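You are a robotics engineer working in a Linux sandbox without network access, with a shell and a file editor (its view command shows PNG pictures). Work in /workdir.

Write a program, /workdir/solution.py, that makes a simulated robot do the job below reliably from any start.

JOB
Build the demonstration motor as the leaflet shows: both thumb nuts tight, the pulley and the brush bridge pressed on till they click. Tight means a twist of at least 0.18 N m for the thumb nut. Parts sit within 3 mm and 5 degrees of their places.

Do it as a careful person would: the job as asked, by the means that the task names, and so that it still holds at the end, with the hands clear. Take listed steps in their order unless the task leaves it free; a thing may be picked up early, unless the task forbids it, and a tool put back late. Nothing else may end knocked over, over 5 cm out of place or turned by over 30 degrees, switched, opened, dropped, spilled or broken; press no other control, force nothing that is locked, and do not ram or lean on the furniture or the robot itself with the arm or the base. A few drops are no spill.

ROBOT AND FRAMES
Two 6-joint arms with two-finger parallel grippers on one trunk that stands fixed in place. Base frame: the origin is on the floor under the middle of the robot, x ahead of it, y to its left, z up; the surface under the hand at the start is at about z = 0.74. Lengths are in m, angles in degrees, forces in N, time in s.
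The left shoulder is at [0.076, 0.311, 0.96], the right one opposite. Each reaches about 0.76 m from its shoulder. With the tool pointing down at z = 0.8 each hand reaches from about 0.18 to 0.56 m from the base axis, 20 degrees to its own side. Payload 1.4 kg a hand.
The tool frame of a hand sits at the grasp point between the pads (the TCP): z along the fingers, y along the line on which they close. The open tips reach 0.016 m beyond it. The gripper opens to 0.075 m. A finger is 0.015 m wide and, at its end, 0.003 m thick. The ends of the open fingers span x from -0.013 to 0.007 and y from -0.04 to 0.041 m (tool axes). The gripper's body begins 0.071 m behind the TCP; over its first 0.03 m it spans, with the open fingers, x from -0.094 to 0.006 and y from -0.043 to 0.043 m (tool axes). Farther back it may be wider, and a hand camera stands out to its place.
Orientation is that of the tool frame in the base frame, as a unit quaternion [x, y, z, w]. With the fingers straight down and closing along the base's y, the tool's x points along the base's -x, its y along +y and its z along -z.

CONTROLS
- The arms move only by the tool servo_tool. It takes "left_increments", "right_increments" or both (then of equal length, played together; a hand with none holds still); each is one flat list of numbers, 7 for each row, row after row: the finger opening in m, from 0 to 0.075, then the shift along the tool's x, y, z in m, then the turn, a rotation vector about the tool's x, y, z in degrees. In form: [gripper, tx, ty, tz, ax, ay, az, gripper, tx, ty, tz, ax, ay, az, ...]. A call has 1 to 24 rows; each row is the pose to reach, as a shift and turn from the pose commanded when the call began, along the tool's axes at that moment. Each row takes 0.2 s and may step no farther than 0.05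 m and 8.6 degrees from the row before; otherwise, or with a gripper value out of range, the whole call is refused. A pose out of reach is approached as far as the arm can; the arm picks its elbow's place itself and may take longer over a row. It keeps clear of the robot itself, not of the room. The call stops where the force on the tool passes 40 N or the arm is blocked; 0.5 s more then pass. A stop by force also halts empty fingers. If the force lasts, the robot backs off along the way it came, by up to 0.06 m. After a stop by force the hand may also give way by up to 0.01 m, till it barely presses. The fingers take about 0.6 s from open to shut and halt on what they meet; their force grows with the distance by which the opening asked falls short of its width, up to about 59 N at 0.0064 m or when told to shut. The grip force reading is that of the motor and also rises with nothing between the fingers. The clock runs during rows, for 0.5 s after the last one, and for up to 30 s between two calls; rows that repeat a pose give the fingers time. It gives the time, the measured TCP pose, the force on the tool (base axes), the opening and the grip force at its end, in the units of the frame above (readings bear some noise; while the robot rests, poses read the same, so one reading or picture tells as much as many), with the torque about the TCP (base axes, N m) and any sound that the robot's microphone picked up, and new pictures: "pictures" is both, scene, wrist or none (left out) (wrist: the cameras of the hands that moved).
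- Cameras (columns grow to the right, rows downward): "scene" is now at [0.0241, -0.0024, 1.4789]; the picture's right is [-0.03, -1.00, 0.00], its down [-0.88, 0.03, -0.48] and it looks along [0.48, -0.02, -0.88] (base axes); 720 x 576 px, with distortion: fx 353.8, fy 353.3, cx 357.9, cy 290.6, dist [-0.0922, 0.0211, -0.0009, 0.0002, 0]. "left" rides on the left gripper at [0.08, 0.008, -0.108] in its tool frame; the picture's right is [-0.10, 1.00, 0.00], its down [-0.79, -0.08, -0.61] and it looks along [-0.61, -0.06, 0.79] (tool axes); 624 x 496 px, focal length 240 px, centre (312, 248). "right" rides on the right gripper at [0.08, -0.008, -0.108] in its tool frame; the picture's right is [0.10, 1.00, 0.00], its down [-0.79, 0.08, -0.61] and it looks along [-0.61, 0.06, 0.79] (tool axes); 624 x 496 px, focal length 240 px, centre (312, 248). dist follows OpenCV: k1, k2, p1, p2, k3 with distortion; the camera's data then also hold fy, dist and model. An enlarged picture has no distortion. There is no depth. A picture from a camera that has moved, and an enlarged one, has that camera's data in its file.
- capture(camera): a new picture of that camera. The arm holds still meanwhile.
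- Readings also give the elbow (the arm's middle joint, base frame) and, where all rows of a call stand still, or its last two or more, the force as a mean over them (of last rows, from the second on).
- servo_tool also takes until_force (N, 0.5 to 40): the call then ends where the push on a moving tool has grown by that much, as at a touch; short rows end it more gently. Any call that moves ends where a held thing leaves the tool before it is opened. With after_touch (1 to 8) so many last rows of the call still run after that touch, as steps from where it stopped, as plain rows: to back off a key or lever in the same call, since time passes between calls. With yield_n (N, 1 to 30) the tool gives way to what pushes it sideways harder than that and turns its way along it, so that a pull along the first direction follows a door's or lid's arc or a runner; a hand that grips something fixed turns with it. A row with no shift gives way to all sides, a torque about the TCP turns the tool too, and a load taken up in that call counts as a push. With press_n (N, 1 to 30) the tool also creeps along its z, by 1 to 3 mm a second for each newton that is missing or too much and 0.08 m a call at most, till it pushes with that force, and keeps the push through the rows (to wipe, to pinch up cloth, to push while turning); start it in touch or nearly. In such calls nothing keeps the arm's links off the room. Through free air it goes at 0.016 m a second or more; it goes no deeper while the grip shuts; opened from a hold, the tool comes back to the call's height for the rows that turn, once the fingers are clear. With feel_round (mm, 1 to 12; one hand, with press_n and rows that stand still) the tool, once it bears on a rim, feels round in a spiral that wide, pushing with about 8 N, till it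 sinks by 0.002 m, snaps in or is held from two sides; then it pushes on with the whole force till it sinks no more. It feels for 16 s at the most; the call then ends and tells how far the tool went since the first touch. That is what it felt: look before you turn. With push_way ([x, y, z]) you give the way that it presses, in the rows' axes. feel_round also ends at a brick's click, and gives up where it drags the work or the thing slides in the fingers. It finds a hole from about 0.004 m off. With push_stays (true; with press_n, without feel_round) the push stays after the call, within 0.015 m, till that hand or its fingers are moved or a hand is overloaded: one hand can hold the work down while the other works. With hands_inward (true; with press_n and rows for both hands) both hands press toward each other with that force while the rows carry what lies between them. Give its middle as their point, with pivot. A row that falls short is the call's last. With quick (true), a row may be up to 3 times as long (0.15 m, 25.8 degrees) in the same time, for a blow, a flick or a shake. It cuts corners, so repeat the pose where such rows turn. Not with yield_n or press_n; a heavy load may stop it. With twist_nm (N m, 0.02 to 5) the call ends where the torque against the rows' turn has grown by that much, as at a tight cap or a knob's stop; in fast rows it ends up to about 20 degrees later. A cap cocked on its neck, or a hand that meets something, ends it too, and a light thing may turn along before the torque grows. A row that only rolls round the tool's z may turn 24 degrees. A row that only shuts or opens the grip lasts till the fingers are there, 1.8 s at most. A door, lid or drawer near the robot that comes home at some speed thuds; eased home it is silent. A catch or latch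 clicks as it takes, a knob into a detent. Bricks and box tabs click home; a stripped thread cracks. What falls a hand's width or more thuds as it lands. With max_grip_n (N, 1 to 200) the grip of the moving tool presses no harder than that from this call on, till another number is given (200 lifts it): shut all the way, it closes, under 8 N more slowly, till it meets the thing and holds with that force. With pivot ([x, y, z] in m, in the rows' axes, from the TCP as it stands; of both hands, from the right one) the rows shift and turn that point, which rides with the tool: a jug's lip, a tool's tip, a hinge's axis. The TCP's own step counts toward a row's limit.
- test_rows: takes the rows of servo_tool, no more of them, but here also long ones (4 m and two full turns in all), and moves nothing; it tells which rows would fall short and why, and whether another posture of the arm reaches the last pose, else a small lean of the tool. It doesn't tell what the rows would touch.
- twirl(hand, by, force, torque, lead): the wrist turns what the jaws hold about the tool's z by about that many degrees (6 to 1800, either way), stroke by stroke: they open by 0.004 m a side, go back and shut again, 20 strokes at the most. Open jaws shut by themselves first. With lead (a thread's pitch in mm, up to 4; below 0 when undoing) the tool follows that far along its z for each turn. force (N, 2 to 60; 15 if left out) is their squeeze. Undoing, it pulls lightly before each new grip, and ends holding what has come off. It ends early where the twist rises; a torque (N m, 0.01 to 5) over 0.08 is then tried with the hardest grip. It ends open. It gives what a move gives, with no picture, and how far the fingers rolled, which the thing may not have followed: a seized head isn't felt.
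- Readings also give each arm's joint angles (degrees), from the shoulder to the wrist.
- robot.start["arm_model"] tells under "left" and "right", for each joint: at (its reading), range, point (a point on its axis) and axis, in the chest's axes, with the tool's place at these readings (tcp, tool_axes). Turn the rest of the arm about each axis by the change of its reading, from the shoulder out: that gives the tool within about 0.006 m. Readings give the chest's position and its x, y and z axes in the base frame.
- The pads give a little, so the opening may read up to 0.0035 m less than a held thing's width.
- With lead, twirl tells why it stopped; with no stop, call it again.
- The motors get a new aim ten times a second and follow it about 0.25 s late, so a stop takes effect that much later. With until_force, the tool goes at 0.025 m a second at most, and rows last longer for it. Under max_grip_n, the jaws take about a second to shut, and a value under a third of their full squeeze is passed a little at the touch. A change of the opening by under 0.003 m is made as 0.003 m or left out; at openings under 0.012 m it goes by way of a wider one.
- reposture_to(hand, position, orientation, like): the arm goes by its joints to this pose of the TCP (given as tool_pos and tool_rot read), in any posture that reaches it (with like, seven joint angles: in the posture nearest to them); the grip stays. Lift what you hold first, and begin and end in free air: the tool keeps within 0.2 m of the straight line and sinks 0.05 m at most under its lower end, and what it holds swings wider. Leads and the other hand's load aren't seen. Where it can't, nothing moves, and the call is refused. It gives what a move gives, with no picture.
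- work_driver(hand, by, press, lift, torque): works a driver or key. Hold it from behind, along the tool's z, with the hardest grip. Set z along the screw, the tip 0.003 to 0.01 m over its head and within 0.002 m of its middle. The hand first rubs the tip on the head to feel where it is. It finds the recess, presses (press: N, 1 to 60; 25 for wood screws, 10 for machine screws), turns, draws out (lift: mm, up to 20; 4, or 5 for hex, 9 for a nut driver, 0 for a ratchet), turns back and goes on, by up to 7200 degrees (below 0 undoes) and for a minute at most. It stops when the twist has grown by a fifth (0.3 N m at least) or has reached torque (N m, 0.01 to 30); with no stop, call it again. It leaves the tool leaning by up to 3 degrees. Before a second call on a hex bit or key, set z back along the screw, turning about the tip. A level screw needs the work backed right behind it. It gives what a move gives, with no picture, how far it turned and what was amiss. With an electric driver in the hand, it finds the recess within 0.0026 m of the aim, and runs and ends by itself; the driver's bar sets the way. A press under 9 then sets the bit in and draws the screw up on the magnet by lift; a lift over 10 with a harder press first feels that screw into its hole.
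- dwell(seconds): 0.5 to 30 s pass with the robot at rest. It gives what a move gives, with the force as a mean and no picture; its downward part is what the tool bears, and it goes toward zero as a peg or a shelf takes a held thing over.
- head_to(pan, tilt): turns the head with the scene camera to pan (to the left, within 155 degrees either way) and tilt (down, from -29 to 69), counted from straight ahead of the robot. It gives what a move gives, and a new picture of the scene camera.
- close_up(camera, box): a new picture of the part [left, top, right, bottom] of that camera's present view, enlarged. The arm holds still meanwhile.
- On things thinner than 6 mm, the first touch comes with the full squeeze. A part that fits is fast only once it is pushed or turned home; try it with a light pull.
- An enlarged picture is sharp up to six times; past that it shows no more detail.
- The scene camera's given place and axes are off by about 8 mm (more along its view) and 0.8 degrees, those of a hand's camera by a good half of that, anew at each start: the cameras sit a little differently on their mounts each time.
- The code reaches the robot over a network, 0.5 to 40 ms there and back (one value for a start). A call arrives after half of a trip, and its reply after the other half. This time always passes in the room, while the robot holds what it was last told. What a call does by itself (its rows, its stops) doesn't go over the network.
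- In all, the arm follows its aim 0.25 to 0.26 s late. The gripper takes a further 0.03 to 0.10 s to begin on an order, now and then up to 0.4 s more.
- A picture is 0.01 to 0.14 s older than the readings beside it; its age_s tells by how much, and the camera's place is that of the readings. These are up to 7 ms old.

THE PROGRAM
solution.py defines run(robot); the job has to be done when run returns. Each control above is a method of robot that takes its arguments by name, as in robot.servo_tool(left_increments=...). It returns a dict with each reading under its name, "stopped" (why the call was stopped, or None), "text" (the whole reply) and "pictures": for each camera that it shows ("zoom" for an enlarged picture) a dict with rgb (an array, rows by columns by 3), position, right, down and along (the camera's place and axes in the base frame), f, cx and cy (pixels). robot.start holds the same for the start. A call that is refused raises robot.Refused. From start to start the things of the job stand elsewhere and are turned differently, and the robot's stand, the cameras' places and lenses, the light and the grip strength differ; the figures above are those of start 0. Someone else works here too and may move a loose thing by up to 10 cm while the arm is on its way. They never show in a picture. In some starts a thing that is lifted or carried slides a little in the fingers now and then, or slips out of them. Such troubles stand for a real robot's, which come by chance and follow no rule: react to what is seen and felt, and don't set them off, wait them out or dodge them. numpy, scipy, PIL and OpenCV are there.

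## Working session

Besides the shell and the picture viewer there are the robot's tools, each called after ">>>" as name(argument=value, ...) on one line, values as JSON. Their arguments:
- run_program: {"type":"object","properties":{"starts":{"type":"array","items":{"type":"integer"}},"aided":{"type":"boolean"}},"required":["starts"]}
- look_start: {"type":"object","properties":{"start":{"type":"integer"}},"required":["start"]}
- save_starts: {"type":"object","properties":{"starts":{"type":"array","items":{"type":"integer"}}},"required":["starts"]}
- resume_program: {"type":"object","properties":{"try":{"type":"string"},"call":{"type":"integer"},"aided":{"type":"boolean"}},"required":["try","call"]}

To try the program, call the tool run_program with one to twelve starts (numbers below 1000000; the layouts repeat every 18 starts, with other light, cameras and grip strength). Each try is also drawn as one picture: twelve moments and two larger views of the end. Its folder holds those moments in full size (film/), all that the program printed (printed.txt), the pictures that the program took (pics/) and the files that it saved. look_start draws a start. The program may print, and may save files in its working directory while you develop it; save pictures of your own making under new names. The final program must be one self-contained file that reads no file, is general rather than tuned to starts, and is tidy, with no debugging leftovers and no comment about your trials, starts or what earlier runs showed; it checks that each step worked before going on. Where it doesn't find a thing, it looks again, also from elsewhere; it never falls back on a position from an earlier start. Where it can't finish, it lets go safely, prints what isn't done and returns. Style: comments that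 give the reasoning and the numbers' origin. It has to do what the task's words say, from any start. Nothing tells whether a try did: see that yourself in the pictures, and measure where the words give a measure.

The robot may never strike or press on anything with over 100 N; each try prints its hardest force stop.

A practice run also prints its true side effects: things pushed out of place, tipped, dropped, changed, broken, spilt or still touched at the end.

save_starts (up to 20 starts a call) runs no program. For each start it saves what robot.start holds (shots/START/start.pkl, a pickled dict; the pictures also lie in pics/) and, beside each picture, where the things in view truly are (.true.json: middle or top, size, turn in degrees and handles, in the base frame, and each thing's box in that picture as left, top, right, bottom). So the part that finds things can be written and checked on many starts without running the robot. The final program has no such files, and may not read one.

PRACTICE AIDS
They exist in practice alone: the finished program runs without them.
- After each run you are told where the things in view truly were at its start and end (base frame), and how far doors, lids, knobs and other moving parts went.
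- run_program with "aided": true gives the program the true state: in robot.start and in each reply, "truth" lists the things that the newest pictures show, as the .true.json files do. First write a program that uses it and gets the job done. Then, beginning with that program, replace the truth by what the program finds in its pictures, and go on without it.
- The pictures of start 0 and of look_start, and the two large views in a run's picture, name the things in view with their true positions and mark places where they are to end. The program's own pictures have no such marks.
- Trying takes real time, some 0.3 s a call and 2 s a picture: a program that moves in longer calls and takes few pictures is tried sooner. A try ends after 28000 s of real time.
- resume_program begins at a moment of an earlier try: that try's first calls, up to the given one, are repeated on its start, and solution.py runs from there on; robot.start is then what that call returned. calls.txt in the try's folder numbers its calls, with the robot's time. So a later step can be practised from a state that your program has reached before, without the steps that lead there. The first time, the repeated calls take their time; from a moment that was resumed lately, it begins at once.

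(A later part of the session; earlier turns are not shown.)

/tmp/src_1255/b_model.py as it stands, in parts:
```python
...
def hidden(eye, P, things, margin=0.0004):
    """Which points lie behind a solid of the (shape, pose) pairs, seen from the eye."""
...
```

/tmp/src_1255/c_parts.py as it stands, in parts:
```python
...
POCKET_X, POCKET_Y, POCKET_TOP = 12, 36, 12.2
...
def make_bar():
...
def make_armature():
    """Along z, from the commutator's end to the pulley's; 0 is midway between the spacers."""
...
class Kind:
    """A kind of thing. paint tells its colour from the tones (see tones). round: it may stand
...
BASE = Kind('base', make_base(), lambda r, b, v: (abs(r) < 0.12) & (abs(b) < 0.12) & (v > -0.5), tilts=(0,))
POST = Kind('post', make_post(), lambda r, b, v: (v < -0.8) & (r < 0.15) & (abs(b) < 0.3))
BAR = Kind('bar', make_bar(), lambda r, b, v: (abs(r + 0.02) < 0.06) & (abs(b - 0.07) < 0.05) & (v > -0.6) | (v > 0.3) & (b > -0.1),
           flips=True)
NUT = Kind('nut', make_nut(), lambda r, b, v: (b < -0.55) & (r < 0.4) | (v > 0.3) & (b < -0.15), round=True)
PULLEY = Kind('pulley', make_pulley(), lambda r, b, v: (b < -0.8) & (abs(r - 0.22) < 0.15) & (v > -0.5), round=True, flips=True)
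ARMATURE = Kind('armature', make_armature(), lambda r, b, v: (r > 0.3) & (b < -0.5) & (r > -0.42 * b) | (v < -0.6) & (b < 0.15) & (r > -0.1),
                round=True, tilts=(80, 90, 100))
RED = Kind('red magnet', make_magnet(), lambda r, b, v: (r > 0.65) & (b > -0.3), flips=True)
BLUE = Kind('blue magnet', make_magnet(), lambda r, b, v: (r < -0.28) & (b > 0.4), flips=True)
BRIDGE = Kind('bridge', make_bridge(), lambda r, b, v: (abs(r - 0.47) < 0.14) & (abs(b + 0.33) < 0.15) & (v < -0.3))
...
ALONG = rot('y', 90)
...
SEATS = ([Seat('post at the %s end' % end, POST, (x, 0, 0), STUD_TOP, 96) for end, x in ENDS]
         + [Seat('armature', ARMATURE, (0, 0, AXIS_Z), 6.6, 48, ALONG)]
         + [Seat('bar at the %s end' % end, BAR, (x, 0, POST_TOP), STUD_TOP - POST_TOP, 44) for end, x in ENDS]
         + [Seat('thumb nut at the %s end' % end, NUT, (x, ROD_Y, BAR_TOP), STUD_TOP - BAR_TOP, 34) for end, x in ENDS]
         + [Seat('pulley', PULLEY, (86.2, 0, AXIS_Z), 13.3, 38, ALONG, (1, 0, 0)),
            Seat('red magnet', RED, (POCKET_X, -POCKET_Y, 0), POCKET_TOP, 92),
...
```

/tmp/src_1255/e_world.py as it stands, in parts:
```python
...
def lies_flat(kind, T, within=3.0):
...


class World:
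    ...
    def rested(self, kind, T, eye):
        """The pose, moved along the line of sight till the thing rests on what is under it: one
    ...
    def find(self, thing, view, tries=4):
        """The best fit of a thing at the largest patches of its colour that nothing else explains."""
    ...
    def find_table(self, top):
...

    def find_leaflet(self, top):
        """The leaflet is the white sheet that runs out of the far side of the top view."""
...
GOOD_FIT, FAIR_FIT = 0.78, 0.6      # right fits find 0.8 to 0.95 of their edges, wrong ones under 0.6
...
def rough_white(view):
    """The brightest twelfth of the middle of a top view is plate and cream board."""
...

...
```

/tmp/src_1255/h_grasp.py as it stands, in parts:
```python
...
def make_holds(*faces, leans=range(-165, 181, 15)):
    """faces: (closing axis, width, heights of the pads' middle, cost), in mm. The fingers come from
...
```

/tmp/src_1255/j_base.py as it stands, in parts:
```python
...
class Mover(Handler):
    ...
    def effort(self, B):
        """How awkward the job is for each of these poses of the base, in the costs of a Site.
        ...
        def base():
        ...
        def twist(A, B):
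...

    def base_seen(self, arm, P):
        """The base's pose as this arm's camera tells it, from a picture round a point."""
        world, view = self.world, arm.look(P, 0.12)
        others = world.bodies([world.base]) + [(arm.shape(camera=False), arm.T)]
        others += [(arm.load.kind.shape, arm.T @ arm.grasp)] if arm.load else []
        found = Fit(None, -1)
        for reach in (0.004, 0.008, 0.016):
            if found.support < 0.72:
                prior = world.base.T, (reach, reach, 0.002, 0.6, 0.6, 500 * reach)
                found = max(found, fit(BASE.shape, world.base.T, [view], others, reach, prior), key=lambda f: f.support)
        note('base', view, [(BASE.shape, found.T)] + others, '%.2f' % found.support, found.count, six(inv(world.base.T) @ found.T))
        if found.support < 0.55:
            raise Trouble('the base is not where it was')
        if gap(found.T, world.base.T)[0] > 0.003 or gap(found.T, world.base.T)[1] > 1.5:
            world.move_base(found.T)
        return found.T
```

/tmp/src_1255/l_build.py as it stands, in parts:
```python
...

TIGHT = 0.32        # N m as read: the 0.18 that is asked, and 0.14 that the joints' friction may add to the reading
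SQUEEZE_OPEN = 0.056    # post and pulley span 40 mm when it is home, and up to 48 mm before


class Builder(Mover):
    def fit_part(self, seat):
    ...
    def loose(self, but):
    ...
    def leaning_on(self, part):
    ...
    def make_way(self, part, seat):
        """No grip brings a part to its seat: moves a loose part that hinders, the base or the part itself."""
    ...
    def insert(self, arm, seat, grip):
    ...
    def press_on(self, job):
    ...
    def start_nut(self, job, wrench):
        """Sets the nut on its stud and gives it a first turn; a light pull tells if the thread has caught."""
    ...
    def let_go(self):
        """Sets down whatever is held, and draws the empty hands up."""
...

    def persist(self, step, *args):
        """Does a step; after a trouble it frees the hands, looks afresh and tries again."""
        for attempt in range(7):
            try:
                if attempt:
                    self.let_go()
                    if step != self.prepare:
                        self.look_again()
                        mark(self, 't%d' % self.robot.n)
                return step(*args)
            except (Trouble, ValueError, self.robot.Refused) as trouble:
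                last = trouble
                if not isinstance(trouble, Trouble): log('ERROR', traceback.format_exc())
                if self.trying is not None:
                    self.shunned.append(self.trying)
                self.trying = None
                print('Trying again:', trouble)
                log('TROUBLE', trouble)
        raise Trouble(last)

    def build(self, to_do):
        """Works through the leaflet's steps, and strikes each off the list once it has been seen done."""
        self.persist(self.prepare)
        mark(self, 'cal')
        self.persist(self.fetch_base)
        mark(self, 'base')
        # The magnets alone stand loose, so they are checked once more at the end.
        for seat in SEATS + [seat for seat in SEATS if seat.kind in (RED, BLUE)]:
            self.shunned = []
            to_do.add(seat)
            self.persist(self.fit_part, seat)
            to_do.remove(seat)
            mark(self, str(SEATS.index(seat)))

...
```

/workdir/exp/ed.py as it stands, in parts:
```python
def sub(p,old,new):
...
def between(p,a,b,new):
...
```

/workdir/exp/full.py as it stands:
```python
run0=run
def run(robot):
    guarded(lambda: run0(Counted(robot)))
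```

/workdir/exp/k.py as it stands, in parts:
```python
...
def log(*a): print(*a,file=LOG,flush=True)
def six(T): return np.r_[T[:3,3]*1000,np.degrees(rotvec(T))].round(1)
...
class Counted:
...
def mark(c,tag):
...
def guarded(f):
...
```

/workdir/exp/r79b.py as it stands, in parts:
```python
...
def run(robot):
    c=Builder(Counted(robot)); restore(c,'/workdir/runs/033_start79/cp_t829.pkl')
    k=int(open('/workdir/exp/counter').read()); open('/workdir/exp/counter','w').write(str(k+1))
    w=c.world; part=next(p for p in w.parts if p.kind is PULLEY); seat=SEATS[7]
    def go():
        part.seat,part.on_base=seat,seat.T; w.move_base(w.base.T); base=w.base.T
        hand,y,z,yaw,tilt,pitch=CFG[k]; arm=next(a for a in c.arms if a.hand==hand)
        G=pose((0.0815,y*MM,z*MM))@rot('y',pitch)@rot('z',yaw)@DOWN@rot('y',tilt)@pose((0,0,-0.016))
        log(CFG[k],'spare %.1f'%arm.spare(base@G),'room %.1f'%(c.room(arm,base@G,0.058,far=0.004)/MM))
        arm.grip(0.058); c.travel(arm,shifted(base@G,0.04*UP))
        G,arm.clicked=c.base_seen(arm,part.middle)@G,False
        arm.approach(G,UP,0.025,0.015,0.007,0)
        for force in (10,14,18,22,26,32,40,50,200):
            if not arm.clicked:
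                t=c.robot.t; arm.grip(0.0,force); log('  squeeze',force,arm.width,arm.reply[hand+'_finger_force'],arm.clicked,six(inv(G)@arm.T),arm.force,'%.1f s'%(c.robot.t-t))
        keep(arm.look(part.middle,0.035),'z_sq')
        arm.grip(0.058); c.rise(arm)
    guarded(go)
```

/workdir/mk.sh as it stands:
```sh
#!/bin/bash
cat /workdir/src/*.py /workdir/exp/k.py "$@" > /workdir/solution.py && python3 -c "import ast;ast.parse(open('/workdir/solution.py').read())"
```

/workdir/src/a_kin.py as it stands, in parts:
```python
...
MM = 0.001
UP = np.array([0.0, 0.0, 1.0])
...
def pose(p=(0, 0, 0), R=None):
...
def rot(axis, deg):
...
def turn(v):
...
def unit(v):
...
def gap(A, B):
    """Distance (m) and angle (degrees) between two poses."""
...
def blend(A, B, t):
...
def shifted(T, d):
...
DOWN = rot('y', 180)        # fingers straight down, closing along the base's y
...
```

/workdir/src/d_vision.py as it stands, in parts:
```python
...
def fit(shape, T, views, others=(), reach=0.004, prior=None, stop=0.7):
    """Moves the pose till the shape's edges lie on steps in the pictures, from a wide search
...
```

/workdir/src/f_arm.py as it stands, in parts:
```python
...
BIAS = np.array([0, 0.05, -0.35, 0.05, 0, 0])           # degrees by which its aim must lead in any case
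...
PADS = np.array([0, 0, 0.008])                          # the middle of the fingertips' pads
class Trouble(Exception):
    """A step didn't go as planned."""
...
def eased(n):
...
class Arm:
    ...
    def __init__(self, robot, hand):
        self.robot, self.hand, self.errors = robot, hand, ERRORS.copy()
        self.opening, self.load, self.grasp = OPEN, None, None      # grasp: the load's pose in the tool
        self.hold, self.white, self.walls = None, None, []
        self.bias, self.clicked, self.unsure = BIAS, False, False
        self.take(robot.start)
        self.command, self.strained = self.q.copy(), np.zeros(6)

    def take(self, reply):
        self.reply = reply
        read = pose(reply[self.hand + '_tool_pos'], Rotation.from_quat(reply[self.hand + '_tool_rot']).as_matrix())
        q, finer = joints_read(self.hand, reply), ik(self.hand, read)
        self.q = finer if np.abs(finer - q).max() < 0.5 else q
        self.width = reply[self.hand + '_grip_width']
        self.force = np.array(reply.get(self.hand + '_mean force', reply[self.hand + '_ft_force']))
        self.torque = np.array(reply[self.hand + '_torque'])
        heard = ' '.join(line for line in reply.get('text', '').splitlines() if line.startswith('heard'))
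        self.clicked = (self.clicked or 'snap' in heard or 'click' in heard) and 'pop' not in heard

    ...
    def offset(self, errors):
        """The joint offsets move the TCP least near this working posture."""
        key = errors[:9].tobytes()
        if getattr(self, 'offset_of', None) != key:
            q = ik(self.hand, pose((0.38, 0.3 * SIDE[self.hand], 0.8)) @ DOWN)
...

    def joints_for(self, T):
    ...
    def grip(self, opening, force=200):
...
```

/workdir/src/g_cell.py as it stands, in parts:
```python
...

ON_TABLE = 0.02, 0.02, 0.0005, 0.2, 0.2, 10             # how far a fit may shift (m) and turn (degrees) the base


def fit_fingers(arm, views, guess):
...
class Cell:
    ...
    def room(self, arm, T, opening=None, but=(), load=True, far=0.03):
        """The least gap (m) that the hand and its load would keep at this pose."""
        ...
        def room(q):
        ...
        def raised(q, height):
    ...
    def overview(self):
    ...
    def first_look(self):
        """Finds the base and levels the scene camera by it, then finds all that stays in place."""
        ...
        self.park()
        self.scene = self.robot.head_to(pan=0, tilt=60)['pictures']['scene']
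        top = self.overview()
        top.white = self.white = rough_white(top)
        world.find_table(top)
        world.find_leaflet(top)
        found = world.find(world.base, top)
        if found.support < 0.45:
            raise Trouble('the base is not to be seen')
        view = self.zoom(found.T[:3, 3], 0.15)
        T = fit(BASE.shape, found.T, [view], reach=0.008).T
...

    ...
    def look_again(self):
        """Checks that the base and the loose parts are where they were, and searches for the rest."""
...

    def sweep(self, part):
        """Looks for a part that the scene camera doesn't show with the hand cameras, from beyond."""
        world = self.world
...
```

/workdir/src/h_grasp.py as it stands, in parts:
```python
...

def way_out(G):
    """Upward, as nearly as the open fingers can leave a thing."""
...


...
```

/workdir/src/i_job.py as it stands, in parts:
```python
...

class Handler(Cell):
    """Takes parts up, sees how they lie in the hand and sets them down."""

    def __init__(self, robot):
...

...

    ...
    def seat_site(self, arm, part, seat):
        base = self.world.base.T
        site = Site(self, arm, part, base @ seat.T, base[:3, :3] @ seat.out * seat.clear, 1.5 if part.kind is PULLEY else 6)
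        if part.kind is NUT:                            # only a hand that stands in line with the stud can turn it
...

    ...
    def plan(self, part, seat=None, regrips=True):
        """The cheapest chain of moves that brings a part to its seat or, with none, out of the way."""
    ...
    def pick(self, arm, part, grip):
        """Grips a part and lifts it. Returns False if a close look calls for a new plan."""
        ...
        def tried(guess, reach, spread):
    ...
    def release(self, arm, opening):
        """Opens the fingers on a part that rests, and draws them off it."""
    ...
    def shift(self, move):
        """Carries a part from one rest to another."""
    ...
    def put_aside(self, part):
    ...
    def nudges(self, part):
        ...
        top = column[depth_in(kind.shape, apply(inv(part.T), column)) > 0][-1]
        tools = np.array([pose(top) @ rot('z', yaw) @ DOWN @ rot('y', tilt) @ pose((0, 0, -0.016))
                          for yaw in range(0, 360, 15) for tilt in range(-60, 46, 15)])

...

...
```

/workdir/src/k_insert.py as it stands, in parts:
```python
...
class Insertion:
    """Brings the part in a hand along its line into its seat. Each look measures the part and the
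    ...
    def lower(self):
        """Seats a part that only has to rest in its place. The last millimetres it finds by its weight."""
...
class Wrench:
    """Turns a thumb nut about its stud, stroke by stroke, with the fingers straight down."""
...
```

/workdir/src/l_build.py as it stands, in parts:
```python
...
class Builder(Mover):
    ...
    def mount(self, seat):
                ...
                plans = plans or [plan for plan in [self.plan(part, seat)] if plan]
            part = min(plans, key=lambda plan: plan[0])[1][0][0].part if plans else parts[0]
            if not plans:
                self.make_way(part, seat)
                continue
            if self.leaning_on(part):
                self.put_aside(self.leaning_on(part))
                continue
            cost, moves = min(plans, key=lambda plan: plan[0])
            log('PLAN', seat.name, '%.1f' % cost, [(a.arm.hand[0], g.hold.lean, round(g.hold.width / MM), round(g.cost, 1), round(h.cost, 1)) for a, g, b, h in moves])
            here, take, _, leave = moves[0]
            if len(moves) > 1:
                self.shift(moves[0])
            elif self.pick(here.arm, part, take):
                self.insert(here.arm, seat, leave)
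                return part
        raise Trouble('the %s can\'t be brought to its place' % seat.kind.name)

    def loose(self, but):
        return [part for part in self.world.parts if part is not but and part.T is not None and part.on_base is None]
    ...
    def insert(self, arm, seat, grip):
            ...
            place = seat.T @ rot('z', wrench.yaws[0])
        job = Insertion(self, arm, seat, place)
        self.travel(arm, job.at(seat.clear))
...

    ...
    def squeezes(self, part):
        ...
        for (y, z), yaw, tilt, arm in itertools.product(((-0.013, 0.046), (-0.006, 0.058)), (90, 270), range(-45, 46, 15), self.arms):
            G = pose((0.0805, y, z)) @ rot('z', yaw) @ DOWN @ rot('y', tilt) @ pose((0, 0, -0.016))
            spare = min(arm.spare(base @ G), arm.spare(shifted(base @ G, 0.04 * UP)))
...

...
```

```bash
cd /workdir && cat > /tmp/e43.py <<'EOF'
import sys; sys.path.insert(0,'/workdir/exp')
from ed import *
s=open('/workdir/src/j_base.py').read(); i=s.index('\n    def base_seen(self'); body=s[i:]
open('/workdir/src/j_base.py','w').write(s[:i])
sub('g_cell.py','\n    def sweep(self, part):',body+'\n    def sweep(self, part):')
sub('g_cell.py','''        self.scene = self.robot.head_to(pan=0, tilt=60)['pictures']['scene']
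        top = self.overview()
        top.white = self.white = rough_white(top)
        world.find_table(top)
        world.find_leaflet(top)
        found = world.find(world.base, top)
        if found.support < 0.45:
            raise Trouble('the base is not to be seen')
''','''        for pan, tilt in HEAD_POSES:
            self.scene = self.robot.head_to(pan=pan, tilt=tilt)['pictures']['scene']
            top = self.overview()
            top.white = self.white = rough_white(top)
            world.find_table(top)
            world.find_leaflet(top)
            found = world.find(world.base, top)
            if found.support > 0.45:
                break
        else:
            raise Trouble('the base is not to be seen')
''')
sub('g_cell.py','''(degrees) the base
''','''(degrees) the base
HEAD_POSES = (0, 60), (10, 52), (-10, 52)               # pan and tilt; the first shows the whole table best
''')
sub('l_build.py','''SQUEEZE_OPEN = 0.056    # post and pulley span 40 mm when it is home, and up to 48 mm before
''','''SQUEEZE_OPEN = 0.056    # post and pulley span 40 mm when it is home, and up to 48 mm before
TRIES = 7               # for each step
PATIENCE = 4800         # s after which nothing is tried again: three times what the job takes
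''')
sub('l_build.py','TIGHT = 0.32        # N m','TIGHT = 0.32            # N m')
between('l_build.py','    def persist(self','    def build(self','''    def persist(self, step, *args):
        """Does a step. Whatever goes wrong in it, the remedy is the same: free the hands, look afresh
        and go on from there, with another grip if there is one."""
        for attempt in range(1, TRIES + 1):
            try:
                if attempt > 1:
                    self.let_go()
                    if step != self.prepare:
                        self.look_again()
                        mark(self, 't%d' % self.robot.n)
                return step(*args)
            except Exception as trouble:
                log('TROUBLE', trouble, '' if isinstance(trouble, Trouble) else 'ERROR ' + traceback.format_exc())
                if attempt == TRIES or max(arm.reply['time_s'] for arm in self.arms) > PATIENCE:
                    raise Trouble(trouble) from trouble
                print('Trying again:', trouble)
                if self.trying is not None:
                    self.shunned.append(self.trying)
                self.trying = None

''')
sub('l_build.py','''            except (Trouble, ValueError, self.robot.Refused) as trouble:
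                print('While''','''            except Exception as trouble:
                print('While''')
EOF
python3 /tmp/e43.py
cat > exp/strip.py <<'EOF'
import ast, glob, sys, re, builtins
src=''.join(open(p).read() for p in sorted(glob.glob('/workdir/src/*.py')))
tree=ast.parse(src)
def dbg(n): return isinstance(n,ast.Expr) and isinstance(n.value,ast.Call) and isinstance(n.value.func,ast.Name) and n.value.func.id in('log','note','mark')
drop=set()
for n in ast.walk(tree):
    if dbg(n) or isinstance(n,ast.If) and not n.orelse and all(dbg(b) for b in n.body): drop|=set(range(n.lineno,n.end_lineno+1))
out=''.join(l for i,l in enumerate(src.splitlines(True),1) if i not in drop)
tree=ast.parse(out); open(sys.argv[1],'w').write(out)
print('dropped',len(drop),'left',out.count('\n'),'longest',max(map(len,out.split('\n'))))
# unused and undefined names
loads={n.id for n in ast.walk(tree) if isinstance(n,ast.Name) and isinstance(n.ctx,ast.Load)}
attrs={n.attr for n in ast.walk(tree) if isinstance(n,ast.Attribute) and isinstance(n.ctx,ast.Load)}
stores={n.id for n in ast.walk(tree) if isinstance(n,ast.Name) and not isinstance(n.ctx,ast.Load)}
defs={n.name for n in ast.walk(tree) if isinstance(n,(ast.FunctionDef,ast.ClassDef))}
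args={a.arg for a in ast.walk(tree) if isinstance(a,ast.arg)}
imps={(a.asname or a.name) for n in ast.walk(tree) if isinstance(n,(ast.Import,ast.ImportFrom)) for a in n.names}
exc={n.name for n in ast.walk(tree) if isinstance(n,ast.ExceptHandler)}
print('undefined',loads-stores-defs-args-imps-exc-set(dir(builtins)))
print('unused defs/imports',(defs|imps)-loads-attrs-{'run','__init__'})
print('attrs never read',{n.attr for n in ast.walk(tree) if isinstance(n,ast.Attribute) and isinstance(n.ctx,ast.Store)}-attrs)
top={t.id for n in tree.body if isinstance(n,ast.Assign) for x in n.targets for t in ast.walk(x) if isinstance(t,ast.Name)}
print('unused globals',top-loads)
for f in ast.walk(tree):
    if isinstance(f,ast.FunctionDef):
        L={n.id for n in ast.walk(f) if isinstance(n,ast.Name) and isinstance(n.ctx,ast.Load)}
        S={n.id for n in ast.walk(f) if isinstance(n,ast.Name) and isinstance(n.ctx,ast.Store)}|{a.arg for a in f.args.args}|{n.name for n in ast.walk(f) if isinstance(n,ast.ExceptHandler) and n.name}
        u=S-L-{'_','self'}
        if u: print('unused in',f.name,u)
EOF
python3 exp/strip.py /tmp/final.py; awk 'length>140' /tmp/final.py | wc -l; awk 'length>125' /tmp/final.py | wc -l; grep -n "log(\|note(\|mark(\|print(" /tmp/final.py
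```

```text
dropped 44 left 2740 longest 156
undefined set()
unused defs/imports set()
attrs never read {'force', 'offset_of'}
unused globals set()
unused in mount {'cost'}
unused in mark {'v', 'r'}
unused in mark {'v'}
15
57
670:    A = np.log((rgb / white + 0.03) / 1.03)
1001:        def mark(r, b, v): return np.clip(-b, 0, 1)
1004:        def mark(r, b, v): return np.clip(1 - 2 * np.hypot(r, b), 0, 1)
1013:        marks.append((mark(*tones(colour, view.white)).mean() if seen.any() else 0.12 * (kind is POST), T))
2699:                print('Trying again:', trouble)
2727:                print('While drawing the hands clear:', trouble)
2735:        print('Giving up:', trouble)
2738:        print('Not done:', ', '.join(seat.name for seat in SEATS if seat in to_do))
2740:        print('The motor is built.')
```

```bash
cd /workdir && awk 'length>130 && !/log\(|note\(/ {print FILENAME":"FNR": "$0}' src/*.py
```

```text
src/a_kin.py:160: CORNERS = np.array([(x, k * y, z) for k in (-1, 1) for x, y, z in ((114, 30, -112), (98, 30, -91), (80, 30, -145), (45, 10, -50), (-94, 60, -60),
src/a_kin.py:161:                                                                   (-40, 60, -60), (9, 60, -60), (0, 35, 16))] + [(-44, 0, -166)]) * MM
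src/a_kin.py:171:     end = np.stack([0.06 + r * np.cos(q1), 0.3 * SIDE[hand] + r * np.sin(q1), SHOULDER_Z + UPPER_ARM * np.cos(upper) + FOREARM * np.cos(fore)], -1)
src/c_parts.py:138:         s.solid([(x, y, z) for y in (-30, 30) for x, z in ((-12, -100), (64, -118), (98, -91), (114, -112), (80, -145), (-12, -145))])
src/c_parts.py:162: BAR = Kind('bar', make_bar(), lambda r, b, v: (abs(r + 0.02) < 0.06) & (abs(b - 0.07) < 0.05) & (v > -0.6) | (v > 0.3) & (b > -0.1),
src/c_parts.py:166: ARMATURE = Kind('armature', make_armature(), lambda r, b, v: (r > 0.3) & (b < -0.5) & (r > -0.42 * b) | (v < -0.6) & (b < 0.15) & (r > -0.1),
src/c_parts.py:172: for kind, mass in ((POST, 0.06), (BAR, 0.025), (NUT, 0.03), (PULLEY, 0.03), (ARMATURE, 0.36), (RED, 0.2), (BLUE, 0.2), (BRIDGE, 0.05)):
src/e_world.py:28:     top = View({'rgb': np.zeros((*size[::-1], 3), np.uint8), 'f': f, 'cx': (0.65 - eye[1]) / grain, 'cy': (0.82 - eye[0]) / grain},
src/e_world.py:124:             found = fit(kind.shape, T, [view], others, reach, (T, (0.01, 0.01, 0.02 if kind is BASE else 0.005 if close else 0.002, 10, 10, 10)))
src/e_world.py:146:             uv = view.project(apply(found.T, [[(x * MM, k * (POCKET_Y + y) * MM, 0.011) for x in range(-10, 36, 5) for y in (-12, 12)]
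src/e_world.py:226:         mask = cv2.morphologyEx(cv2.morphologyEx(mask.astype(np.uint8), cv2.MORPH_OPEN, np.ones((3, 3))), cv2.MORPH_CLOSE, np.ones((5, 5)))
src/e_world.py:231:             a, b = max(zip(hull, np.roll(hull, 1, 0)), key=lambda ab: abs(ab[0][1] - ab[1][1]) * (ab[0][0] + ab[1][0] < 2 * hull[:, 0].max() - 0.01))
src/e_world.py:283:     uv = view.project(apply(T, [(x * MM, y * MM, 0) for x in range(-115, 116, 10) for y in (-58, -40, 40, 58) if abs(x - 12) > 40]))
src/f_arm.py:207:             self.take(self.robot.reposture_to(hand=self.hand, position=T[:3, 3].tolist(), like=self.reply[self.hand + '_joint angles'],
src/f_arm.py:238:         self.follow([self.joints_for(blend(start, T, t)) for t in eased(max(2, 1 + int(max(d, a * 0.003) / (0.2 * speed))))], **how)
src/f_arm.py:273:         wrenches = [np.r_[force * (math.cos(a) * u + math.sin(a) * v) + easing * math.sin(a / 3) * out, torque * math.sin(1.5 * a) * out]
src/g_cell.py:57:         routes += [[raised(arm.q, h), raised(arm.q, h) + a * up, raised(goal, h) + a * up, raised(goal, h)] for h in (0.02, 0.05) for a in (0, 12)]
src/g_cell.py:159:             found = max((fit(BASE.shape, T, [view], world.bodies([world.base]), reach, (T, ON_TABLE)) for reach in (0.005, 0.015)),
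src/h_grasp.py:24:          NUT: make_holds(('y', 25.6, (11,), 0), leans=(*range(-165, 181, 15), -40, 40)) + make_holds(('y', 25.6, (6,), 0.3), leans=(-140, 140, 180)),
src/i_job.py:6: RESTS = {POST: (np.eye(4), ALONG), BAR: (np.eye(4), ALONG), NUT: (np.eye(4), ALONG), PULLEY: (ALONG, np.eye(4)), ARMATURE: (ALONG,),
src/i_job.py:35:             if room[i] > 0.012 and reach[i] < 0.55 and len(chosen) < count and all(np.linalg.norm(P[i] - c) > 0.07 for c in chosen):
src/i_job.py:73:             sites = [[Site(self, a, part, T) for T in [part.T] + [T for T, _ in rests]] + ([self.seat_site(a, part, seat)] if seat else [])
src/i_job.py:90:             if found.support < (0.87 if higher < 0.005 and not lies_flat(kind, part.T if found.T is None else found.T) else GOOD_FIT):
src/i_job.py:103:         sunk = 0.0 if part.on_base is not None else np.clip(world.rested(kind, found.T, found.T[:3, 3] + 9 * UP)[2, 3] - found.T[2, 3], -0.005, 0.008)
src/i_job.py:170:             fits.append(max((fit(BASE.shape, T, [view], others, reach, (T, ON_TABLE)) for reach in (0.006, 0.015)), key=lambda f: f.support))
src/i_job.py:204:                 new = tried(pose(PADS - slid * arm.T[2, :3] * (1, 0, 1)) @ rot('y', pivoted) @ pose(-PADS) @ arm.grasp, 0.005, 0.003)
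src/i_job.py:281:             if not world.on_table(part.middle + way, 0.03) or min(room(t * way) for t in (0.2, 0.4, 0.6, 0.8, 1)) < min(0, room(0 * way) - 0.0005):
src/j_base.py:28:         steps += [[stroke_cost(arm, B @ seat.T) + 1.5 * (arm.hand != 'left') for arm in self.arms] for seat in SEATS if seat.kind is NUT]
src/j_base.py:36:         ends = np.array([shifted(B, 0.006 * unit(now[:3, 3] - B[:3, 3] + (1e-6, 0, 0))) for B in goals])     # a slide ends that short
src/j_base.py:37:         merit = -np.maximum(self.effort(goals), self.effort(ends)) - [0.7 + 6 * d + 0.02 * a for d, a in (gap(now, B) for B in goals)]
src/j_base.py:66:             G = pose((POCKET_X * MM, 0, 0.0035 + 0.006 * abs(math.sin(math.radians(tilt))))) @ rot('z', yaw) @ DOWN @ rot('y', tilt) @ pose((0, 0, -0.016))
src/j_base.py:69:                 room = min(self.room(arm, shifted(B @ G, 0.012 * UP), 0.066, [self.world.base] * (B is goal), far=0.004) for B in (now, goal))
src/j_base.py:105:             aim = blend(start, goal, min(1.0, (twist(start, now) @ whole / np.linalg.norm(whole) + 0.025) / np.linalg.norm(whole)))
src/k_insert.py:10:     REMEDIES = ('wiggle', 'look', 'wiggle', (1.3, 0), (-1.3, 0), (0, 1.3), (0, -1.3), 'wiggle', (2.4, 0), (-2.4, 0), (0, 2.4), (0, -2.4))
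src/l_build.py:66:         others = sorted(self.loose(part), key=lambda other: min(clearance(part.body, other.body, 0.2), 0.6 * clearance(place, other.body, 0.3)))
src/l_build.py:92:             if self.start_nut(job, wrench) if part.kind is NUT else self.press_on(job) if part.kind in (PULLEY, BRIDGE) else job.lower():
src/l_build.py:116:         for (y, z), yaw, tilt, arm in itertools.product(((-0.013, 0.046), (-0.006, 0.058)), (90, 270), range(-45, 46, 15), self.arms):
src/l_build.py:166:         wrench = max((Wrench(arm, seat, self.world.base.T) for arm in self.arms), key=lambda w: len(w.yaws) + 4 * (w.arm is self.nearest(part)))
src/l_build.py:220:             options = [(arm, self.viewpoint(arm, part.middle, distance, yaw, tilt)) for arm in self.arms for tilt in (10, -15) for yaw in range(0, 360, 30)]
src/l_build.py:222:             for arm, T in sorted(options, key=lambda o: hidden((o[1] @ o[0].mount)[:3, 3], P, others).mean() + 0.3 * gap(o[0].T, o[1])[0]):
```

```bash
cd /workdir && cp /tmp/final.py /tmp/final_before.py && cat > /tmp/e44.py <<'EOF'
import sys; sys.path.insert(0,'/workdir/exp')
from ed import *
def brk(f,before,after,indent):
    sub(f,before+' '+after,before+'\n'+' '*indent+after)
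between('a_kin.py','CORNERS = np','RADII =','''CORNERS = np.array([(x, k * y, z) for k in (-1, 1)
                    for x, y, z in ((114, 30, -112), (98, 30, -91), (80, 30, -145), (45, 10, -50),
                                    (-94, 60, -60), (-40, 60, -60), (9, 60, -60), (0, 35, 16))] + [(-44, 0, -166)]) * MM
''')
brk('a_kin.py','r * np.sin(q1),','SHOULDER_Z + UPPER',20)
brk('c_parts.py','for y in (-30, 30)','for x, z in ((-12',17)
sub('c_parts.py','''BAR = Kind('bar', make_bar(), lambda r, b, v: (abs(r + 0.02) < 0.06) & (abs(b - 0.07) < 0.05) & (v > -0.6) | (v > 0.3) & (b > -0.1),
           flips=True)''','''BAR = Kind('bar', make_bar(),
           lambda r, b, v: (abs(r + 0.02) < 0.06) & (abs(b - 0.07) < 0.05) & (v > -0.6) | (v > 0.3) & (b > -0.1), flips=True)''')
brk('c_parts.py','make_armature(),','lambda r',16)
sub('c_parts.py','(PULLEY, 0.03), (ARMATURE, 0.36), (RED, 0.2), (BLUE, 0.2), (BRIDGE, 0.05)):\n    kind.mass = mass',
 '(PULLEY, 0.03),\n                   (ARMATURE, 0.36), (RED, 0.2), (BLUE, 0.2), (BRIDGE, 0.05)):\n    kind.mass = mass                                    # kg, from size and material; the arm bends under it')
brk('e_world.py',"np.uint8), 'f': f,","'cx': (0.65",16)
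sub('e_world.py','''            found = fit(kind.shape, T, [view], others, reach, (T, (0.01, 0.01, 0.02 if kind is BASE else 0.005 if close else 0.002, 10, 10, 10)))
''','''            found = fit(kind.shape, T, [view], others, reach,
                        (T, (0.01, 0.01, 0.02 if kind is BASE else 0.005 if close else 0.002, 10, 10, 10)))
''')
sub('e_world.py','''0.011) for x in range(-10, 36, 5) for y in (-12, 12)]
                                              for k in (-1, 1)]))''','''0.011)
                                               for x in range(-10, 36, 5) for y in (-12, 12)] for k in (-1, 1)]))''')
brk('e_world.py','cv2.MORPH_OPEN, np.ones((3, 3))),','cv2.MORPH_CLOSE',32)
brk('e_world.py','np.roll(hull, 1, 0)),','key=lambda',23)
brk('e_world.py','for x in range(-115, 116, 10)','for y in (-58',32)
sub('f_arm.py','''position=T[:3, 3].tolist(), like=self.reply[self.hand + '_joint angles'],
                                              orientation=Rotation.from_matrix(T[:3, :3]).as_quat().tolist()))''','''position=T[:3, 3].tolist(),
                                              orientation=Rotation.from_matrix(T[:3, :3]).as_quat().tolist(),
                                              like=self.reply[self.hand + '_joint angles']))''')
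brk('f_arm.py','self.joints_for(blend(start, T, t))','for t in eased(max',21)
sub('f_arm.py','''math.sin(a / 3) * out, torque * math.sin(1.5 * a) * out]
                    for a in''','''math.sin(a / 3) * out,
                          torque * math.sin(1.5 * a) * out] for a in''')
brk('g_cell.py','a * up, raised(goal, h)]','for h in',19)
sub('g_cell.py','''reach, (T, ON_TABLE)) for reach in (0.005, 0.015)),
                        key=lambda''','''reach, (T, ON_TABLE))
                         for reach in (0.005, 0.015)), key=lambda''')
brk('h_grasp.py','-40, 40))',"+ make_holds(('y', 25.6, (6,)",9)
between('i_job.py','RESTS = {','\n\nclass Handler','''RESTS = {POST: (np.eye(4), ALONG), BAR: (np.eye(4), ALONG), NUT: (np.eye(4), ALONG), BRIDGE: (np.eye(4), ALONG),
         RED: (np.eye(4), rot('x', 90)), BLUE: (np.eye(4), rot('x', 90)), PULLEY: (ALONG, np.eye(4)), ARMATURE: (ALONG,)}
''')
sub('i_job.py','len(chosen) < count and all(np','len(chosen) < count and \\\n                    all(np')
sub('i_job.py','''for T, _ in rests]] + ([self.seat_site(a, part, seat)] if seat else [])
                     for a in arms]''','''for T, _ in rests]]
                     + ([self.seat_site(a, part, seat)] if seat else []) for a in arms]''')
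sub('i_job.py','''            if found.support < (0.87 if higher < 0.005 and not lies_flat(kind, part.T if found.T is None else found.T) else GOOD_FIT):
''','''            slanted = not lies_flat(kind, part.T if found.T is None else found.T)
            if found.support < (0.87 if slanted and higher < 0.005 else GOOD_FIT):
''')
sub('i_job.py','''        sunk = 0.0 if part.on_base is not None else np.clip(world.rested(kind, found.T, found.T[:3, 3] + 9 * UP)[2, 3] - found.T[2, 3], -0.005, 0.008)
''','''        rested = found.T if part.on_base is not None else world.rested(kind, found.T, found.T[:3, 3] + 9 * UP)
        sunk = np.clip((rested - found.T)[2, 3], -0.005, 0.008)
''')
brk('i_job.py','for reach in (0.006, 0.015)),','key=lambda',28)
sub('i_job.py','''                new = tried(pose(PADS - slid * arm.T[2, :3] * (1, 0, 1)) @ rot('y', pivoted) @ pose(-PADS) @ arm.grasp, 0.005, 0.003)
''','''                slip = pose(PADS - slid * arm.T[2, :3] * (1, 0, 1)) @ rot('y', pivoted) @ pose(-PADS)
                new = tried(slip @ arm.grasp, 0.005, 0.003)
''')
sub('i_job.py','0.03) or min(room(t','0.03) or \\\n                    min(room(t')
brk('j_base.py','for arm in self.arms]','for seat in SEATS if seat.kind is NUT',18)
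sub('j_base.py','''        ends = np.array([shifted(B, 0.006 * unit(now[:3, 3] - B[:3, 3] + (1e-6, 0, 0))) for B in goals])     # a slide ends that short
        merit = -np.maximum(self.effort(goals), self.effort(ends)) - [0.7 + 6 * d + 0.02 * a for d, a in (gap(now, B) for B in goals)]
''','''        # A slide may end 6 mm short, and has a cost of its own that grows with its length and its turn.
        ends = np.array([shifted(B, 0.006 * unit(now[:3, 3] - B[:3, 3] + (1e-6, 0, 0))) for B in goals])
        slides = [0.7 + 6 * d + 0.02 * a for d, a in (gap(now, B) for B in goals)]
        merit = -np.maximum(self.effort(goals), self.effort(ends)) - slides
''')
sub('j_base.py','''            G = pose((POCKET_X * MM, 0, 0.0035 + 0.006 * abs(math.sin(math.radians(tilt))))) @ rot('z', yaw) @ DOWN @ rot('y', tilt) @ pose((0, 0, -0.016))
''','''            G = fingertips_at((POCKET_X * MM, 0, 0.0035 + 0.006 * abs(math.sin(math.radians(tilt)))), yaw, tilt)
''')
sub('l_build.py',"G = pose((0.0805, y, z)) @ rot('z', yaw) @ DOWN @ rot('y', tilt) @ pose((0, 0, -0.016))","G = fingertips_at((0.0805, y, z), yaw, tilt)")
sub('i_job.py','''np.array([pose(top) @ rot('z', yaw) @ DOWN @ rot('y', tilt) @ pose((0, 0, -0.016))
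                          for yaw in''','''np.array([fingertips_at(top, yaw, tilt) for yaw in''')
sub('h_grasp.py','def way_out(G):','''def fingertips_at(P, yaw, tilt):
    """The tool's pose with its fingertips, 16 mm beyond the TCP, at a point."""
    return pose(P) @ rot('z', yaw) @ DOWN @ rot('y', tilt) @ pose((0, 0, -0.016))


def way_out(G):''')
brk('j_base.py','far=0.004)','for B in (now, goal))',27)
sub('j_base.py','''            aim = blend(start, goal, min(1.0, (twist(start, now) @ whole / np.linalg.norm(whole) + 0.025) / np.linalg.norm(whole)))
''','''            aim = blend(start, goal, min(1.0, (twist(start, now) @ unit(whole) + 0.025) / np.linalg.norm(whole)))
''')
brk('k_insert.py',"(0, -1.3),","'wiggle', (2.4",16)
brk('l_build.py','sorted(self.loose(part),','key=lambda other',24)
sub('l_build.py','''            if self.start_nut(job, wrench) if part.kind is NUT else self.press_on(job) if part.kind in (PULLEY, BRIDGE) else job.lower():
                part.seat, part.on_base, part.fastened = seat, seat.T, arm.clicked and part.kind in (PULLEY, BRIDGE)
                self.release(arm, Wrench.WIDE if part.kind is NUT else grip.opening)
                part.fastened &= arm.clicked
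''','''            if self.start_nut(job, wrench) if part.kind is NUT else self.press_on(job) if clicks else job.lower():
                part.seat, part.on_base, part.fastened = seat, seat.T, clicks and arm.clicked
                self.release(arm, Wrench.WIDE if part.kind is NUT else grip.opening)
                part.fastened &= arm.clicked            # unless it was heard to pop off again
''')
sub('l_build.py','job = Insertion(self, arm, seat, place)','job, clicks = Insertion(self, arm, seat, place), part.kind in (PULLEY, BRIDGE)')
sub('l_build.py','''        base = self.world.base.T
        for (y, z), yaw, tilt, arm in itertools.product(((-0.013, 0.046), (-0.006, 0.058)), (90''','''        base, spots = self.world.base.T, ((-0.013, 0.046), (-0.006, 0.058))
        for (y, z), yaw, tilt, arm in itertools.product(spots, (90''')
brk('l_build.py','for arm in self.arms),','key=lambda w:',21)
brk('l_build.py','distance, yaw, tilt))','for arm in self.arms for tilt',23)
sub('l_build.py','''            for arm, T in sorted(options, key=lambda o: hidden((o[1] @ o[0].mount)[:3, 3], P, others).mean() + 0.3 * gap(o[0].T, o[1])[0]):
''','''            costs = [hidden((T @ arm.mount)[:3, 3], P, others).mean() + 0.3 * gap(arm.T, T)[0] for arm, T in options]
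            for arm, T in (options[i] for i in np.argsort(costs)):
''')
sub('l_build.py','''            cost, moves = min(plans, key=lambda plan: plan[0])
            log('PLAN', seat.name, '%.1f' % cost, ''','''            log('PLAN', seat.name, '%.1f' % min(plan[0] for plan in plans), ''')
sub('l_build.py','''            part = min(plans, key=lambda plan: plan[0])[1][0][0].part if plans else parts[0]
            if not plans:
                self.make_way(part, seat)
                continue
            if self.leaning_on(part):
                self.put_aside(self.leaning_on(part))
                continue
''','''            if not plans:
                self.make_way(parts[0], seat)
                continue
            _, moves = min(plans, key=lambda plan: plan[0])
''')
sub('l_build.py','''            here, take, _, leave = moves[0]
            if len(moves) > 1:
                self.shift(moves[0])
            elif self.pick(here.arm, part, take):
                self.insert(here.arm, seat, leave)
                return part
''','''            here, take, _, leave = moves[0]
            if self.leaning_on(here.part):
                self.put_aside(self.leaning_on(here.part))
            elif len(moves) > 1:
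                self.shift(moves[0])
            elif self.pick(here.arm, here.part, take):
                self.insert(here.arm, seat, leave)
                return here.part
''')
sub('f_arm.py','''        self.force = np.array(reply.get(self.hand + '_mean force', reply[self.hand + '_ft_force']))
''','')
sub('f_arm.py',"if getattr(self, 'offset_of', None) != key:","if self.offset_of != key:")
sub('f_arm.py','''        self.bias, self.clicked, self.unsure = BIAS, False, False
''','''        self.bias, self.clicked, self.unsure = BIAS, False, False   # unsure: of the robot's aim (see restate)
        self.shift, self.offset_of = None, None
''')
sub('e_world.py','def mark(r','def sign(r'); sub('e_world.py','marks.append((mark(','marks.append((sign(')
open('/workdir/exp/k.py','a').write('''Arm.force=property(lambda s: np.array(s.reply.get(s.hand + '_mean force', s.reply[s.hand + '_ft_force'])))
''')
EOF
python3 /tmp/e44.py && python3 exp/strip.py /tmp/final.py && python3 - <<'EOF'
import ast,difflib
a,b=(ast.unparse(ast.parse(open(p).read())).split('\n') for p in('/tmp/final_before.py','/tmp/final.py'))
print('\n'.join(l[:190] for l in difflib.unified_diff(a,b,n=0,lineterm='') if not l.startswith('@@')))
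EOF
```

```text
dropped 44 left 2771 longest 130
undefined set()
unused defs/imports set()
attrs never read set()
unused globals set()
unused in sign {'v', 'r'}
unused in sign {'v'}
--- 
+++ 
-        def mark(r, b, v):
+        def sign(r, b, v):
-        def mark(r, b, v):
+        def sign(r, b, v):
-        marks.append((mark(*tones(colour, view.white)).mean() if seen.any() else 0.12 * (kind is POST), T))
+        marks.append((sign(*tones(colour, view.white)).mean() if seen.any() else 0.12 * (kind is POST), T))
+        self.shift, self.offset_of = (None, None)
-        self.force = np.array(reply.get(self.hand + '_mean force', reply[self.hand + '_ft_force']))
-        if getattr(self, 'offset_of', None) != key:
+        if self.offset_of != key:
-            self.take(self.robot.reposture_to(hand=self.hand, position=T[:3, 3].tolist(), like=self.reply[self.hand + '_joint angles'], orientation=Rotation.from_matrix(T[:3, :3]).as_quat()
+            self.take(self.robot.reposture_to(hand=self.hand, position=T[:3, 3].tolist(), orientation=Rotation.from_matrix(T[:3, :3]).as_quat().tolist(), like=self.reply[self.hand + '_joint
+
+def fingertips_at(P, yaw, tilt):
+    """The tool's pose with its fingertips, 16 mm beyond the TCP, at a point."""
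+    return pose(P) @ rot('z', yaw) @ DOWN @ rot('y', tilt) @ pose((0, 0, -0.016))
-RESTS = {POST: (np.eye(4), ALONG), BAR: (np.eye(4), ALONG), NUT: (np.eye(4), ALONG), PULLEY: (ALONG, np.eye(4)), ARMATURE: (ALONG,), RED: (np.eye(4), rot('x', 90)), BLUE: (np.eye(4), rot('x
+RESTS = {POST: (np.eye(4), ALONG), BAR: (np.eye(4), ALONG), NUT: (np.eye(4), ALONG), BRIDGE: (np.eye(4), ALONG), RED: (np.eye(4), rot('x', 90)), BLUE: (np.eye(4), rot('x', 90)), PULLEY: (AL
-            if found.support < (0.87 if higher < 0.005 and (not lies_flat(kind, part.T if found.T is None else found.T)) else GOOD_FIT):
+            slanted = not lies_flat(kind, part.T if found.T is None else found.T)
+            if found.support < (0.87 if slanted and higher < 0.005 else GOOD_FIT):
-        sunk = 0.0 if part.on_base is not None else np.clip(world.rested(kind, found.T, found.T[:3, 3] + 9 * UP)[2, 3] - found.T[2, 3], -0.005, 0.008)
+        rested = found.T if part.on_base is not None else world.rested(kind, found.T, found.T[:3, 3] + 9 * UP)
+        sunk = np.clip((rested - found.T)[2, 3], -0.005, 0.008)
-                new = tried(pose(PADS - slid * arm.T[2, :3] * (1, 0, 1)) @ rot('y', pivoted) @ pose(-PADS) @ arm.grasp, 0.005, 0.003)
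+                slip = pose(PADS - slid * arm.T[2, :3] * (1, 0, 1)) @ rot('y', pivoted) @ pose(-PADS)
+                new = tried(slip @ arm.grasp, 0.005, 0.003)
-        tools = np.array([pose(top) @ rot('z', yaw) @ DOWN @ rot('y', tilt) @ pose((0, 0, -0.016)) for yaw in range(0, 360, 15) for tilt in range(-60, 46, 15)])
+        tools = np.array([fingertips_at(top, yaw, tilt) for yaw in range(0, 360, 15) for tilt in range(-60, 46, 15)])
-        merit = -np.maximum(self.effort(goals), self.effort(ends)) - [0.7 + 6 * d + 0.02 * a for d, a in (gap(now, B) for B in goals)]
+        slides = [0.7 + 6 * d + 0.02 * a for d, a in (gap(now, B) for B in goals)]
+        merit = -np.maximum(self.effort(goals), self.effort(ends)) - slides
-            G = pose((POCKET_X * MM, 0, 0.0035 + 0.006 * abs(math.sin(math.radians(tilt))))) @ rot('z', yaw) @ DOWN @ rot('y', tilt) @ pose((0, 0, -0.016))
+            G = fingertips_at((POCKET_X * MM, 0, 0.0035 + 0.006 * abs(math.sin(math.radians(tilt)))), yaw, tilt)
-            aim = blend(start, goal, min(1.0, (twist(start, now) @ whole / np.linalg.norm(whole) + 0.025) / np.linalg.norm(whole)))
+            aim = blend(start, goal, min(1.0, (twist(start, now) @ unit(whole) + 0.025) / np.linalg.norm(whole)))
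-            part = min(plans, key=lambda plan: plan[0])[1][0][0].part if plans else parts[0]
-                self.make_way(part, seat)
+                self.make_way(parts[0], seat)
-            if self.leaning_on(part):
-                self.put_aside(self.leaning_on(part))
-                continue
-            cost, moves = min(plans, key=lambda plan: plan[0])
+            _, moves = min(plans, key=lambda plan: plan[0])
-            if len(moves) > 1:
+            if self.leaning_on(here.part):
+                self.put_aside(self.leaning_on(here.part))
+            elif len(moves) > 1:
-            elif self.pick(here.arm, part, take):
+            elif self.pick(here.arm, here.part, take):
-                return part
+                return here.part
-        job = Insertion(self, arm, seat, place)
+        job, clicks = (Insertion(self, arm, seat, place), part.kind in (PULLEY, BRIDGE))
-            if self.start_nut(job, wrench) if part.kind is NUT else self.press_on(job) if part.kind in (PULLEY, BRIDGE) else job.lower():
-                part.seat, part.on_base, part.fastened = (seat, seat.T, arm.clicked and part.kind in (PULLEY, BRIDGE))
+            if self.start_nut(job, wrench) if part.kind is NUT else self.press_on(job) if clicks else job.lower():
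+                part.seat, part.on_base, part.fastened = (seat, seat.T, clicks and arm.clicked)
-        base = self.world.base.T
-        for (y, z), yaw, tilt, arm in itertools.product(((-0.013, 0.046), (-0.006, 0.058)), (90, 270), range(-45, 46, 15), self.arms):
-            G = pose((0.0805, y, z)) @ rot('z', yaw) @ DOWN @ rot('y', tilt) @ pose((0, 0, -0.016))
+        base, spots = (self.world.base.T, ((-0.013, 0.046), (-0.006, 0.058)))
+        for (y, z), yaw, tilt, arm in itertools.product(spots, (90, 270), range(-45, 46, 15), self.arms):
+            G = fingertips_at((0.0805, y, z), yaw, tilt)
-            for arm, T in sorted(options, key=lambda o: hidden((o[1] @ o[0].mount)[:3, 3], P, others).mean() + 0.3 * gap(o[0].T, o[1])[0]):
+            costs = [hidden((T @ arm.mount)[:3, 3], P, others).mean() + 0.3 * gap(arm.T, T)[0] for arm, T in options]
+            for arm, T in (options[i] for i in np.argsort(costs)):
```

```bash
cd /workdir && cat > exp/r80.py <<'EOF'
def run(robot):
    def go():
        global HEAD_POSES
        c=Builder(Counted(robot)); poses=HEAD_POSES
        for hp in poses:
            HEAD_POSES=(hp,); c.world=World(); c.levelled=np.eye(4); c.first_look()
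            print(hp,'base',six(c.world.base.T),'boards',len(c.world.boards),'found',sum(p.T is not None for p in c.world.parts),'walls',len(c.world.walls))
    guarded(go)
EOF
./mk.sh exp/r80.py; ls STOP 2>/dev/null
```

```text
(no output)
```

>>> run_program(starts=[3,10])

```text
start 3: the program ran to its end; ended at 44 s after 55 calls; force stops 0; side effects: none; picture: runs/042_start3/film.png
truly, at the start (base frame, m): motor base middle [0.386, -0.101, 0.785], turned -21.0 degrees; bearing post middle [0.49, 0.14, 0.773], turned 29.0 degrees; bearing bar middle [0.293, 0.257, 0.751], turned 126.0 degrees; bearing post middle [0.57, 0.103, 0.771], turned 50.0 degrees; bearing bar middle [0.391, 0.163, 0.752], turned 77.0 degrees; armature middle [0.351, -0.362, 0.776], turned -22.0 degrees; red magnet middle [0.509, -0.316, 0.781], turned 18.0 degrees; blue magnet middle [0.383, -0.447, 0.781], turned -150.0 degrees; thumb nut middle [0.289, 0.167, 0.753], turned -133.0 degrees; thumb nut middle [0.527, 0.23, 0.753], turned -128.0 degrees; pulley middle [0.451, -0.515, 0.753], turned -76.0 degrees; brush bridge middle [0.507, -0.383, 0.754], turned 51.0 degrees; armature board middle [0.416, -0.388, 0.759], turned -112.0 degrees; bearing board middle [0.416, 0.169, 0.743], turned -83.0 degrees; motor leaflet middle [0.766, -0.137, 0.873], turned -86.0 degrees
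truly, at the end (base frame, m): motor base middle [0.386, -0.101, 0.785], turned -21.0 degrees; bearing post middle [0.49, 0.14, 0.773], turned 29.0 degrees; bearing bar middle [0.293, 0.257, 0.751], turned 126.0 degrees; bearing post middle [0.57, 0.103, 0.771], turned 50.0 degrees; bearing bar middle [0.391, 0.163, 0.752], turned 77.0 degrees; armature middle [0.351, -0.362, 0.776], turned -22.0 degrees; red magnet middle [0.509, -0.316, 0.781], turned 18.0 degrees; blue magnet middle [0.383, -0.447, 0.781], turned -150.0 degrees; thumb nut middle [0.289, 0.167, 0.753], turned -133.0 degrees; thumb nut middle [0.527, 0.23, 0.753], turned -128.0 degrees; pulley middle [0.451, -0.515, 0.753], turned -76.0 degrees; brush bridge middle [0.507, -0.383, 0.754], turned 51.0 degrees; armature board middle [0.416, -0.388, 0.759], turned -112.0 degrees; bearing board middle [0.416, 0.169, 0.743], turned -83.0 degrees
(0, 60) base [392.  -97.6 758.    0.    0.  -20.9] boards 2 found 11 walls 4
(10, 52) base [392.8 -95.8 758.    0.    0.  -20.9] boards 2 found 11 walls 4
(-10, 52) base [393.7 -98.3 758.    0.   -0.  -20.9] boards 2 found 10 walls 3

start 10: the program ran to its end; ended at 27 s after 55 calls; force stops 0; side effects: none; picture: runs/042_start10/film.png
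truly, at the start (base frame, m): motor base middle [0.462, -0.026, 0.785], turned -92.0 degrees; bearing post middle [0.432, 0.121, 0.759], turned -92.0 degrees; bearing bar middle [0.313, 0.258, 0.752], turned -45.0 degrees; bearing bar middle [0.518, 0.337, 0.752], turned -92.0 degrees; armature middle [0.33, -0.296, 0.776], turned 0.0 degrees; red magnet middle [0.384, -0.259, 0.781], turned -109.0 degrees; blue magnet middle [0.58, -0.354, 0.75], turned -77.0 degrees; thumb nut middle [0.292, 0.17, 0.747], turned -75.0 degrees; thumb nut middle [0.408, 0.281, 0.753], turned 41.0 degrees; pulley middle [0.488, -0.395, 0.753], turned -92.0 degrees; brush bridge middle [0.447, -0.302, 0.754], turned 176.0 degrees; bearing board middle [0.444, 0.247, 0.743], turned -92.0 degrees; armature board middle [0.4, -0.297, 0.759], turned -91.0 degrees
truly, at the end (base frame, m): motor base middle [0.462, -0.026, 0.785], turned -92.0 degrees; bearing post middle [0.432, 0.121, 0.759], turned -92.0 degrees; bearing bar middle [0.313, 0.258, 0.752], turned -45.0 degrees; bearing post middle [0.574, 0.325, 0.773], turned 13.0 degrees; bearing bar middle [0.518, 0.337, 0.752], turned -92.0 degrees; armature middle [0.33, -0.296, 0.776], turned 0.0 degrees; red magnet middle [0.384, -0.259, 0.781], turned -109.0 degrees; blue magnet middle [0.58, -0.354, 0.75], turned -77.0 degrees; thumb nut middle [0.292, 0.17, 0.747], turned -75.0 degrees; thumb nut middle [0.408, 0.281, 0.753], turned 41.0 degrees; pulley middle [0.488, -0.395, 0.753], turned -92.0 degrees; brush bridge middle [0.447, -0.302, 0.754], turned 176.0 degrees; armature board middle [0.4, -0.297, 0.759], turned -91.0 degrees; bearing board middle [0.444, 0.247, 0.743], turned -92.0 degrees
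(0, 60) base [453.  -40.2 758.   -0.    0.  -93. ] boards 2 found 11 walls 3
(10, 52) base [451.9 -42.3 758.    0.   -0.  -93. ] boards 2 found 11 walls 4
(-10, 52) base [450.1 -38.7 758.    0.   -0.  -93. ] boards 2 found 11 walls 3
```

```bash
cd /workdir && ./mk.sh exp/full.py
```

```text
(no output)
```

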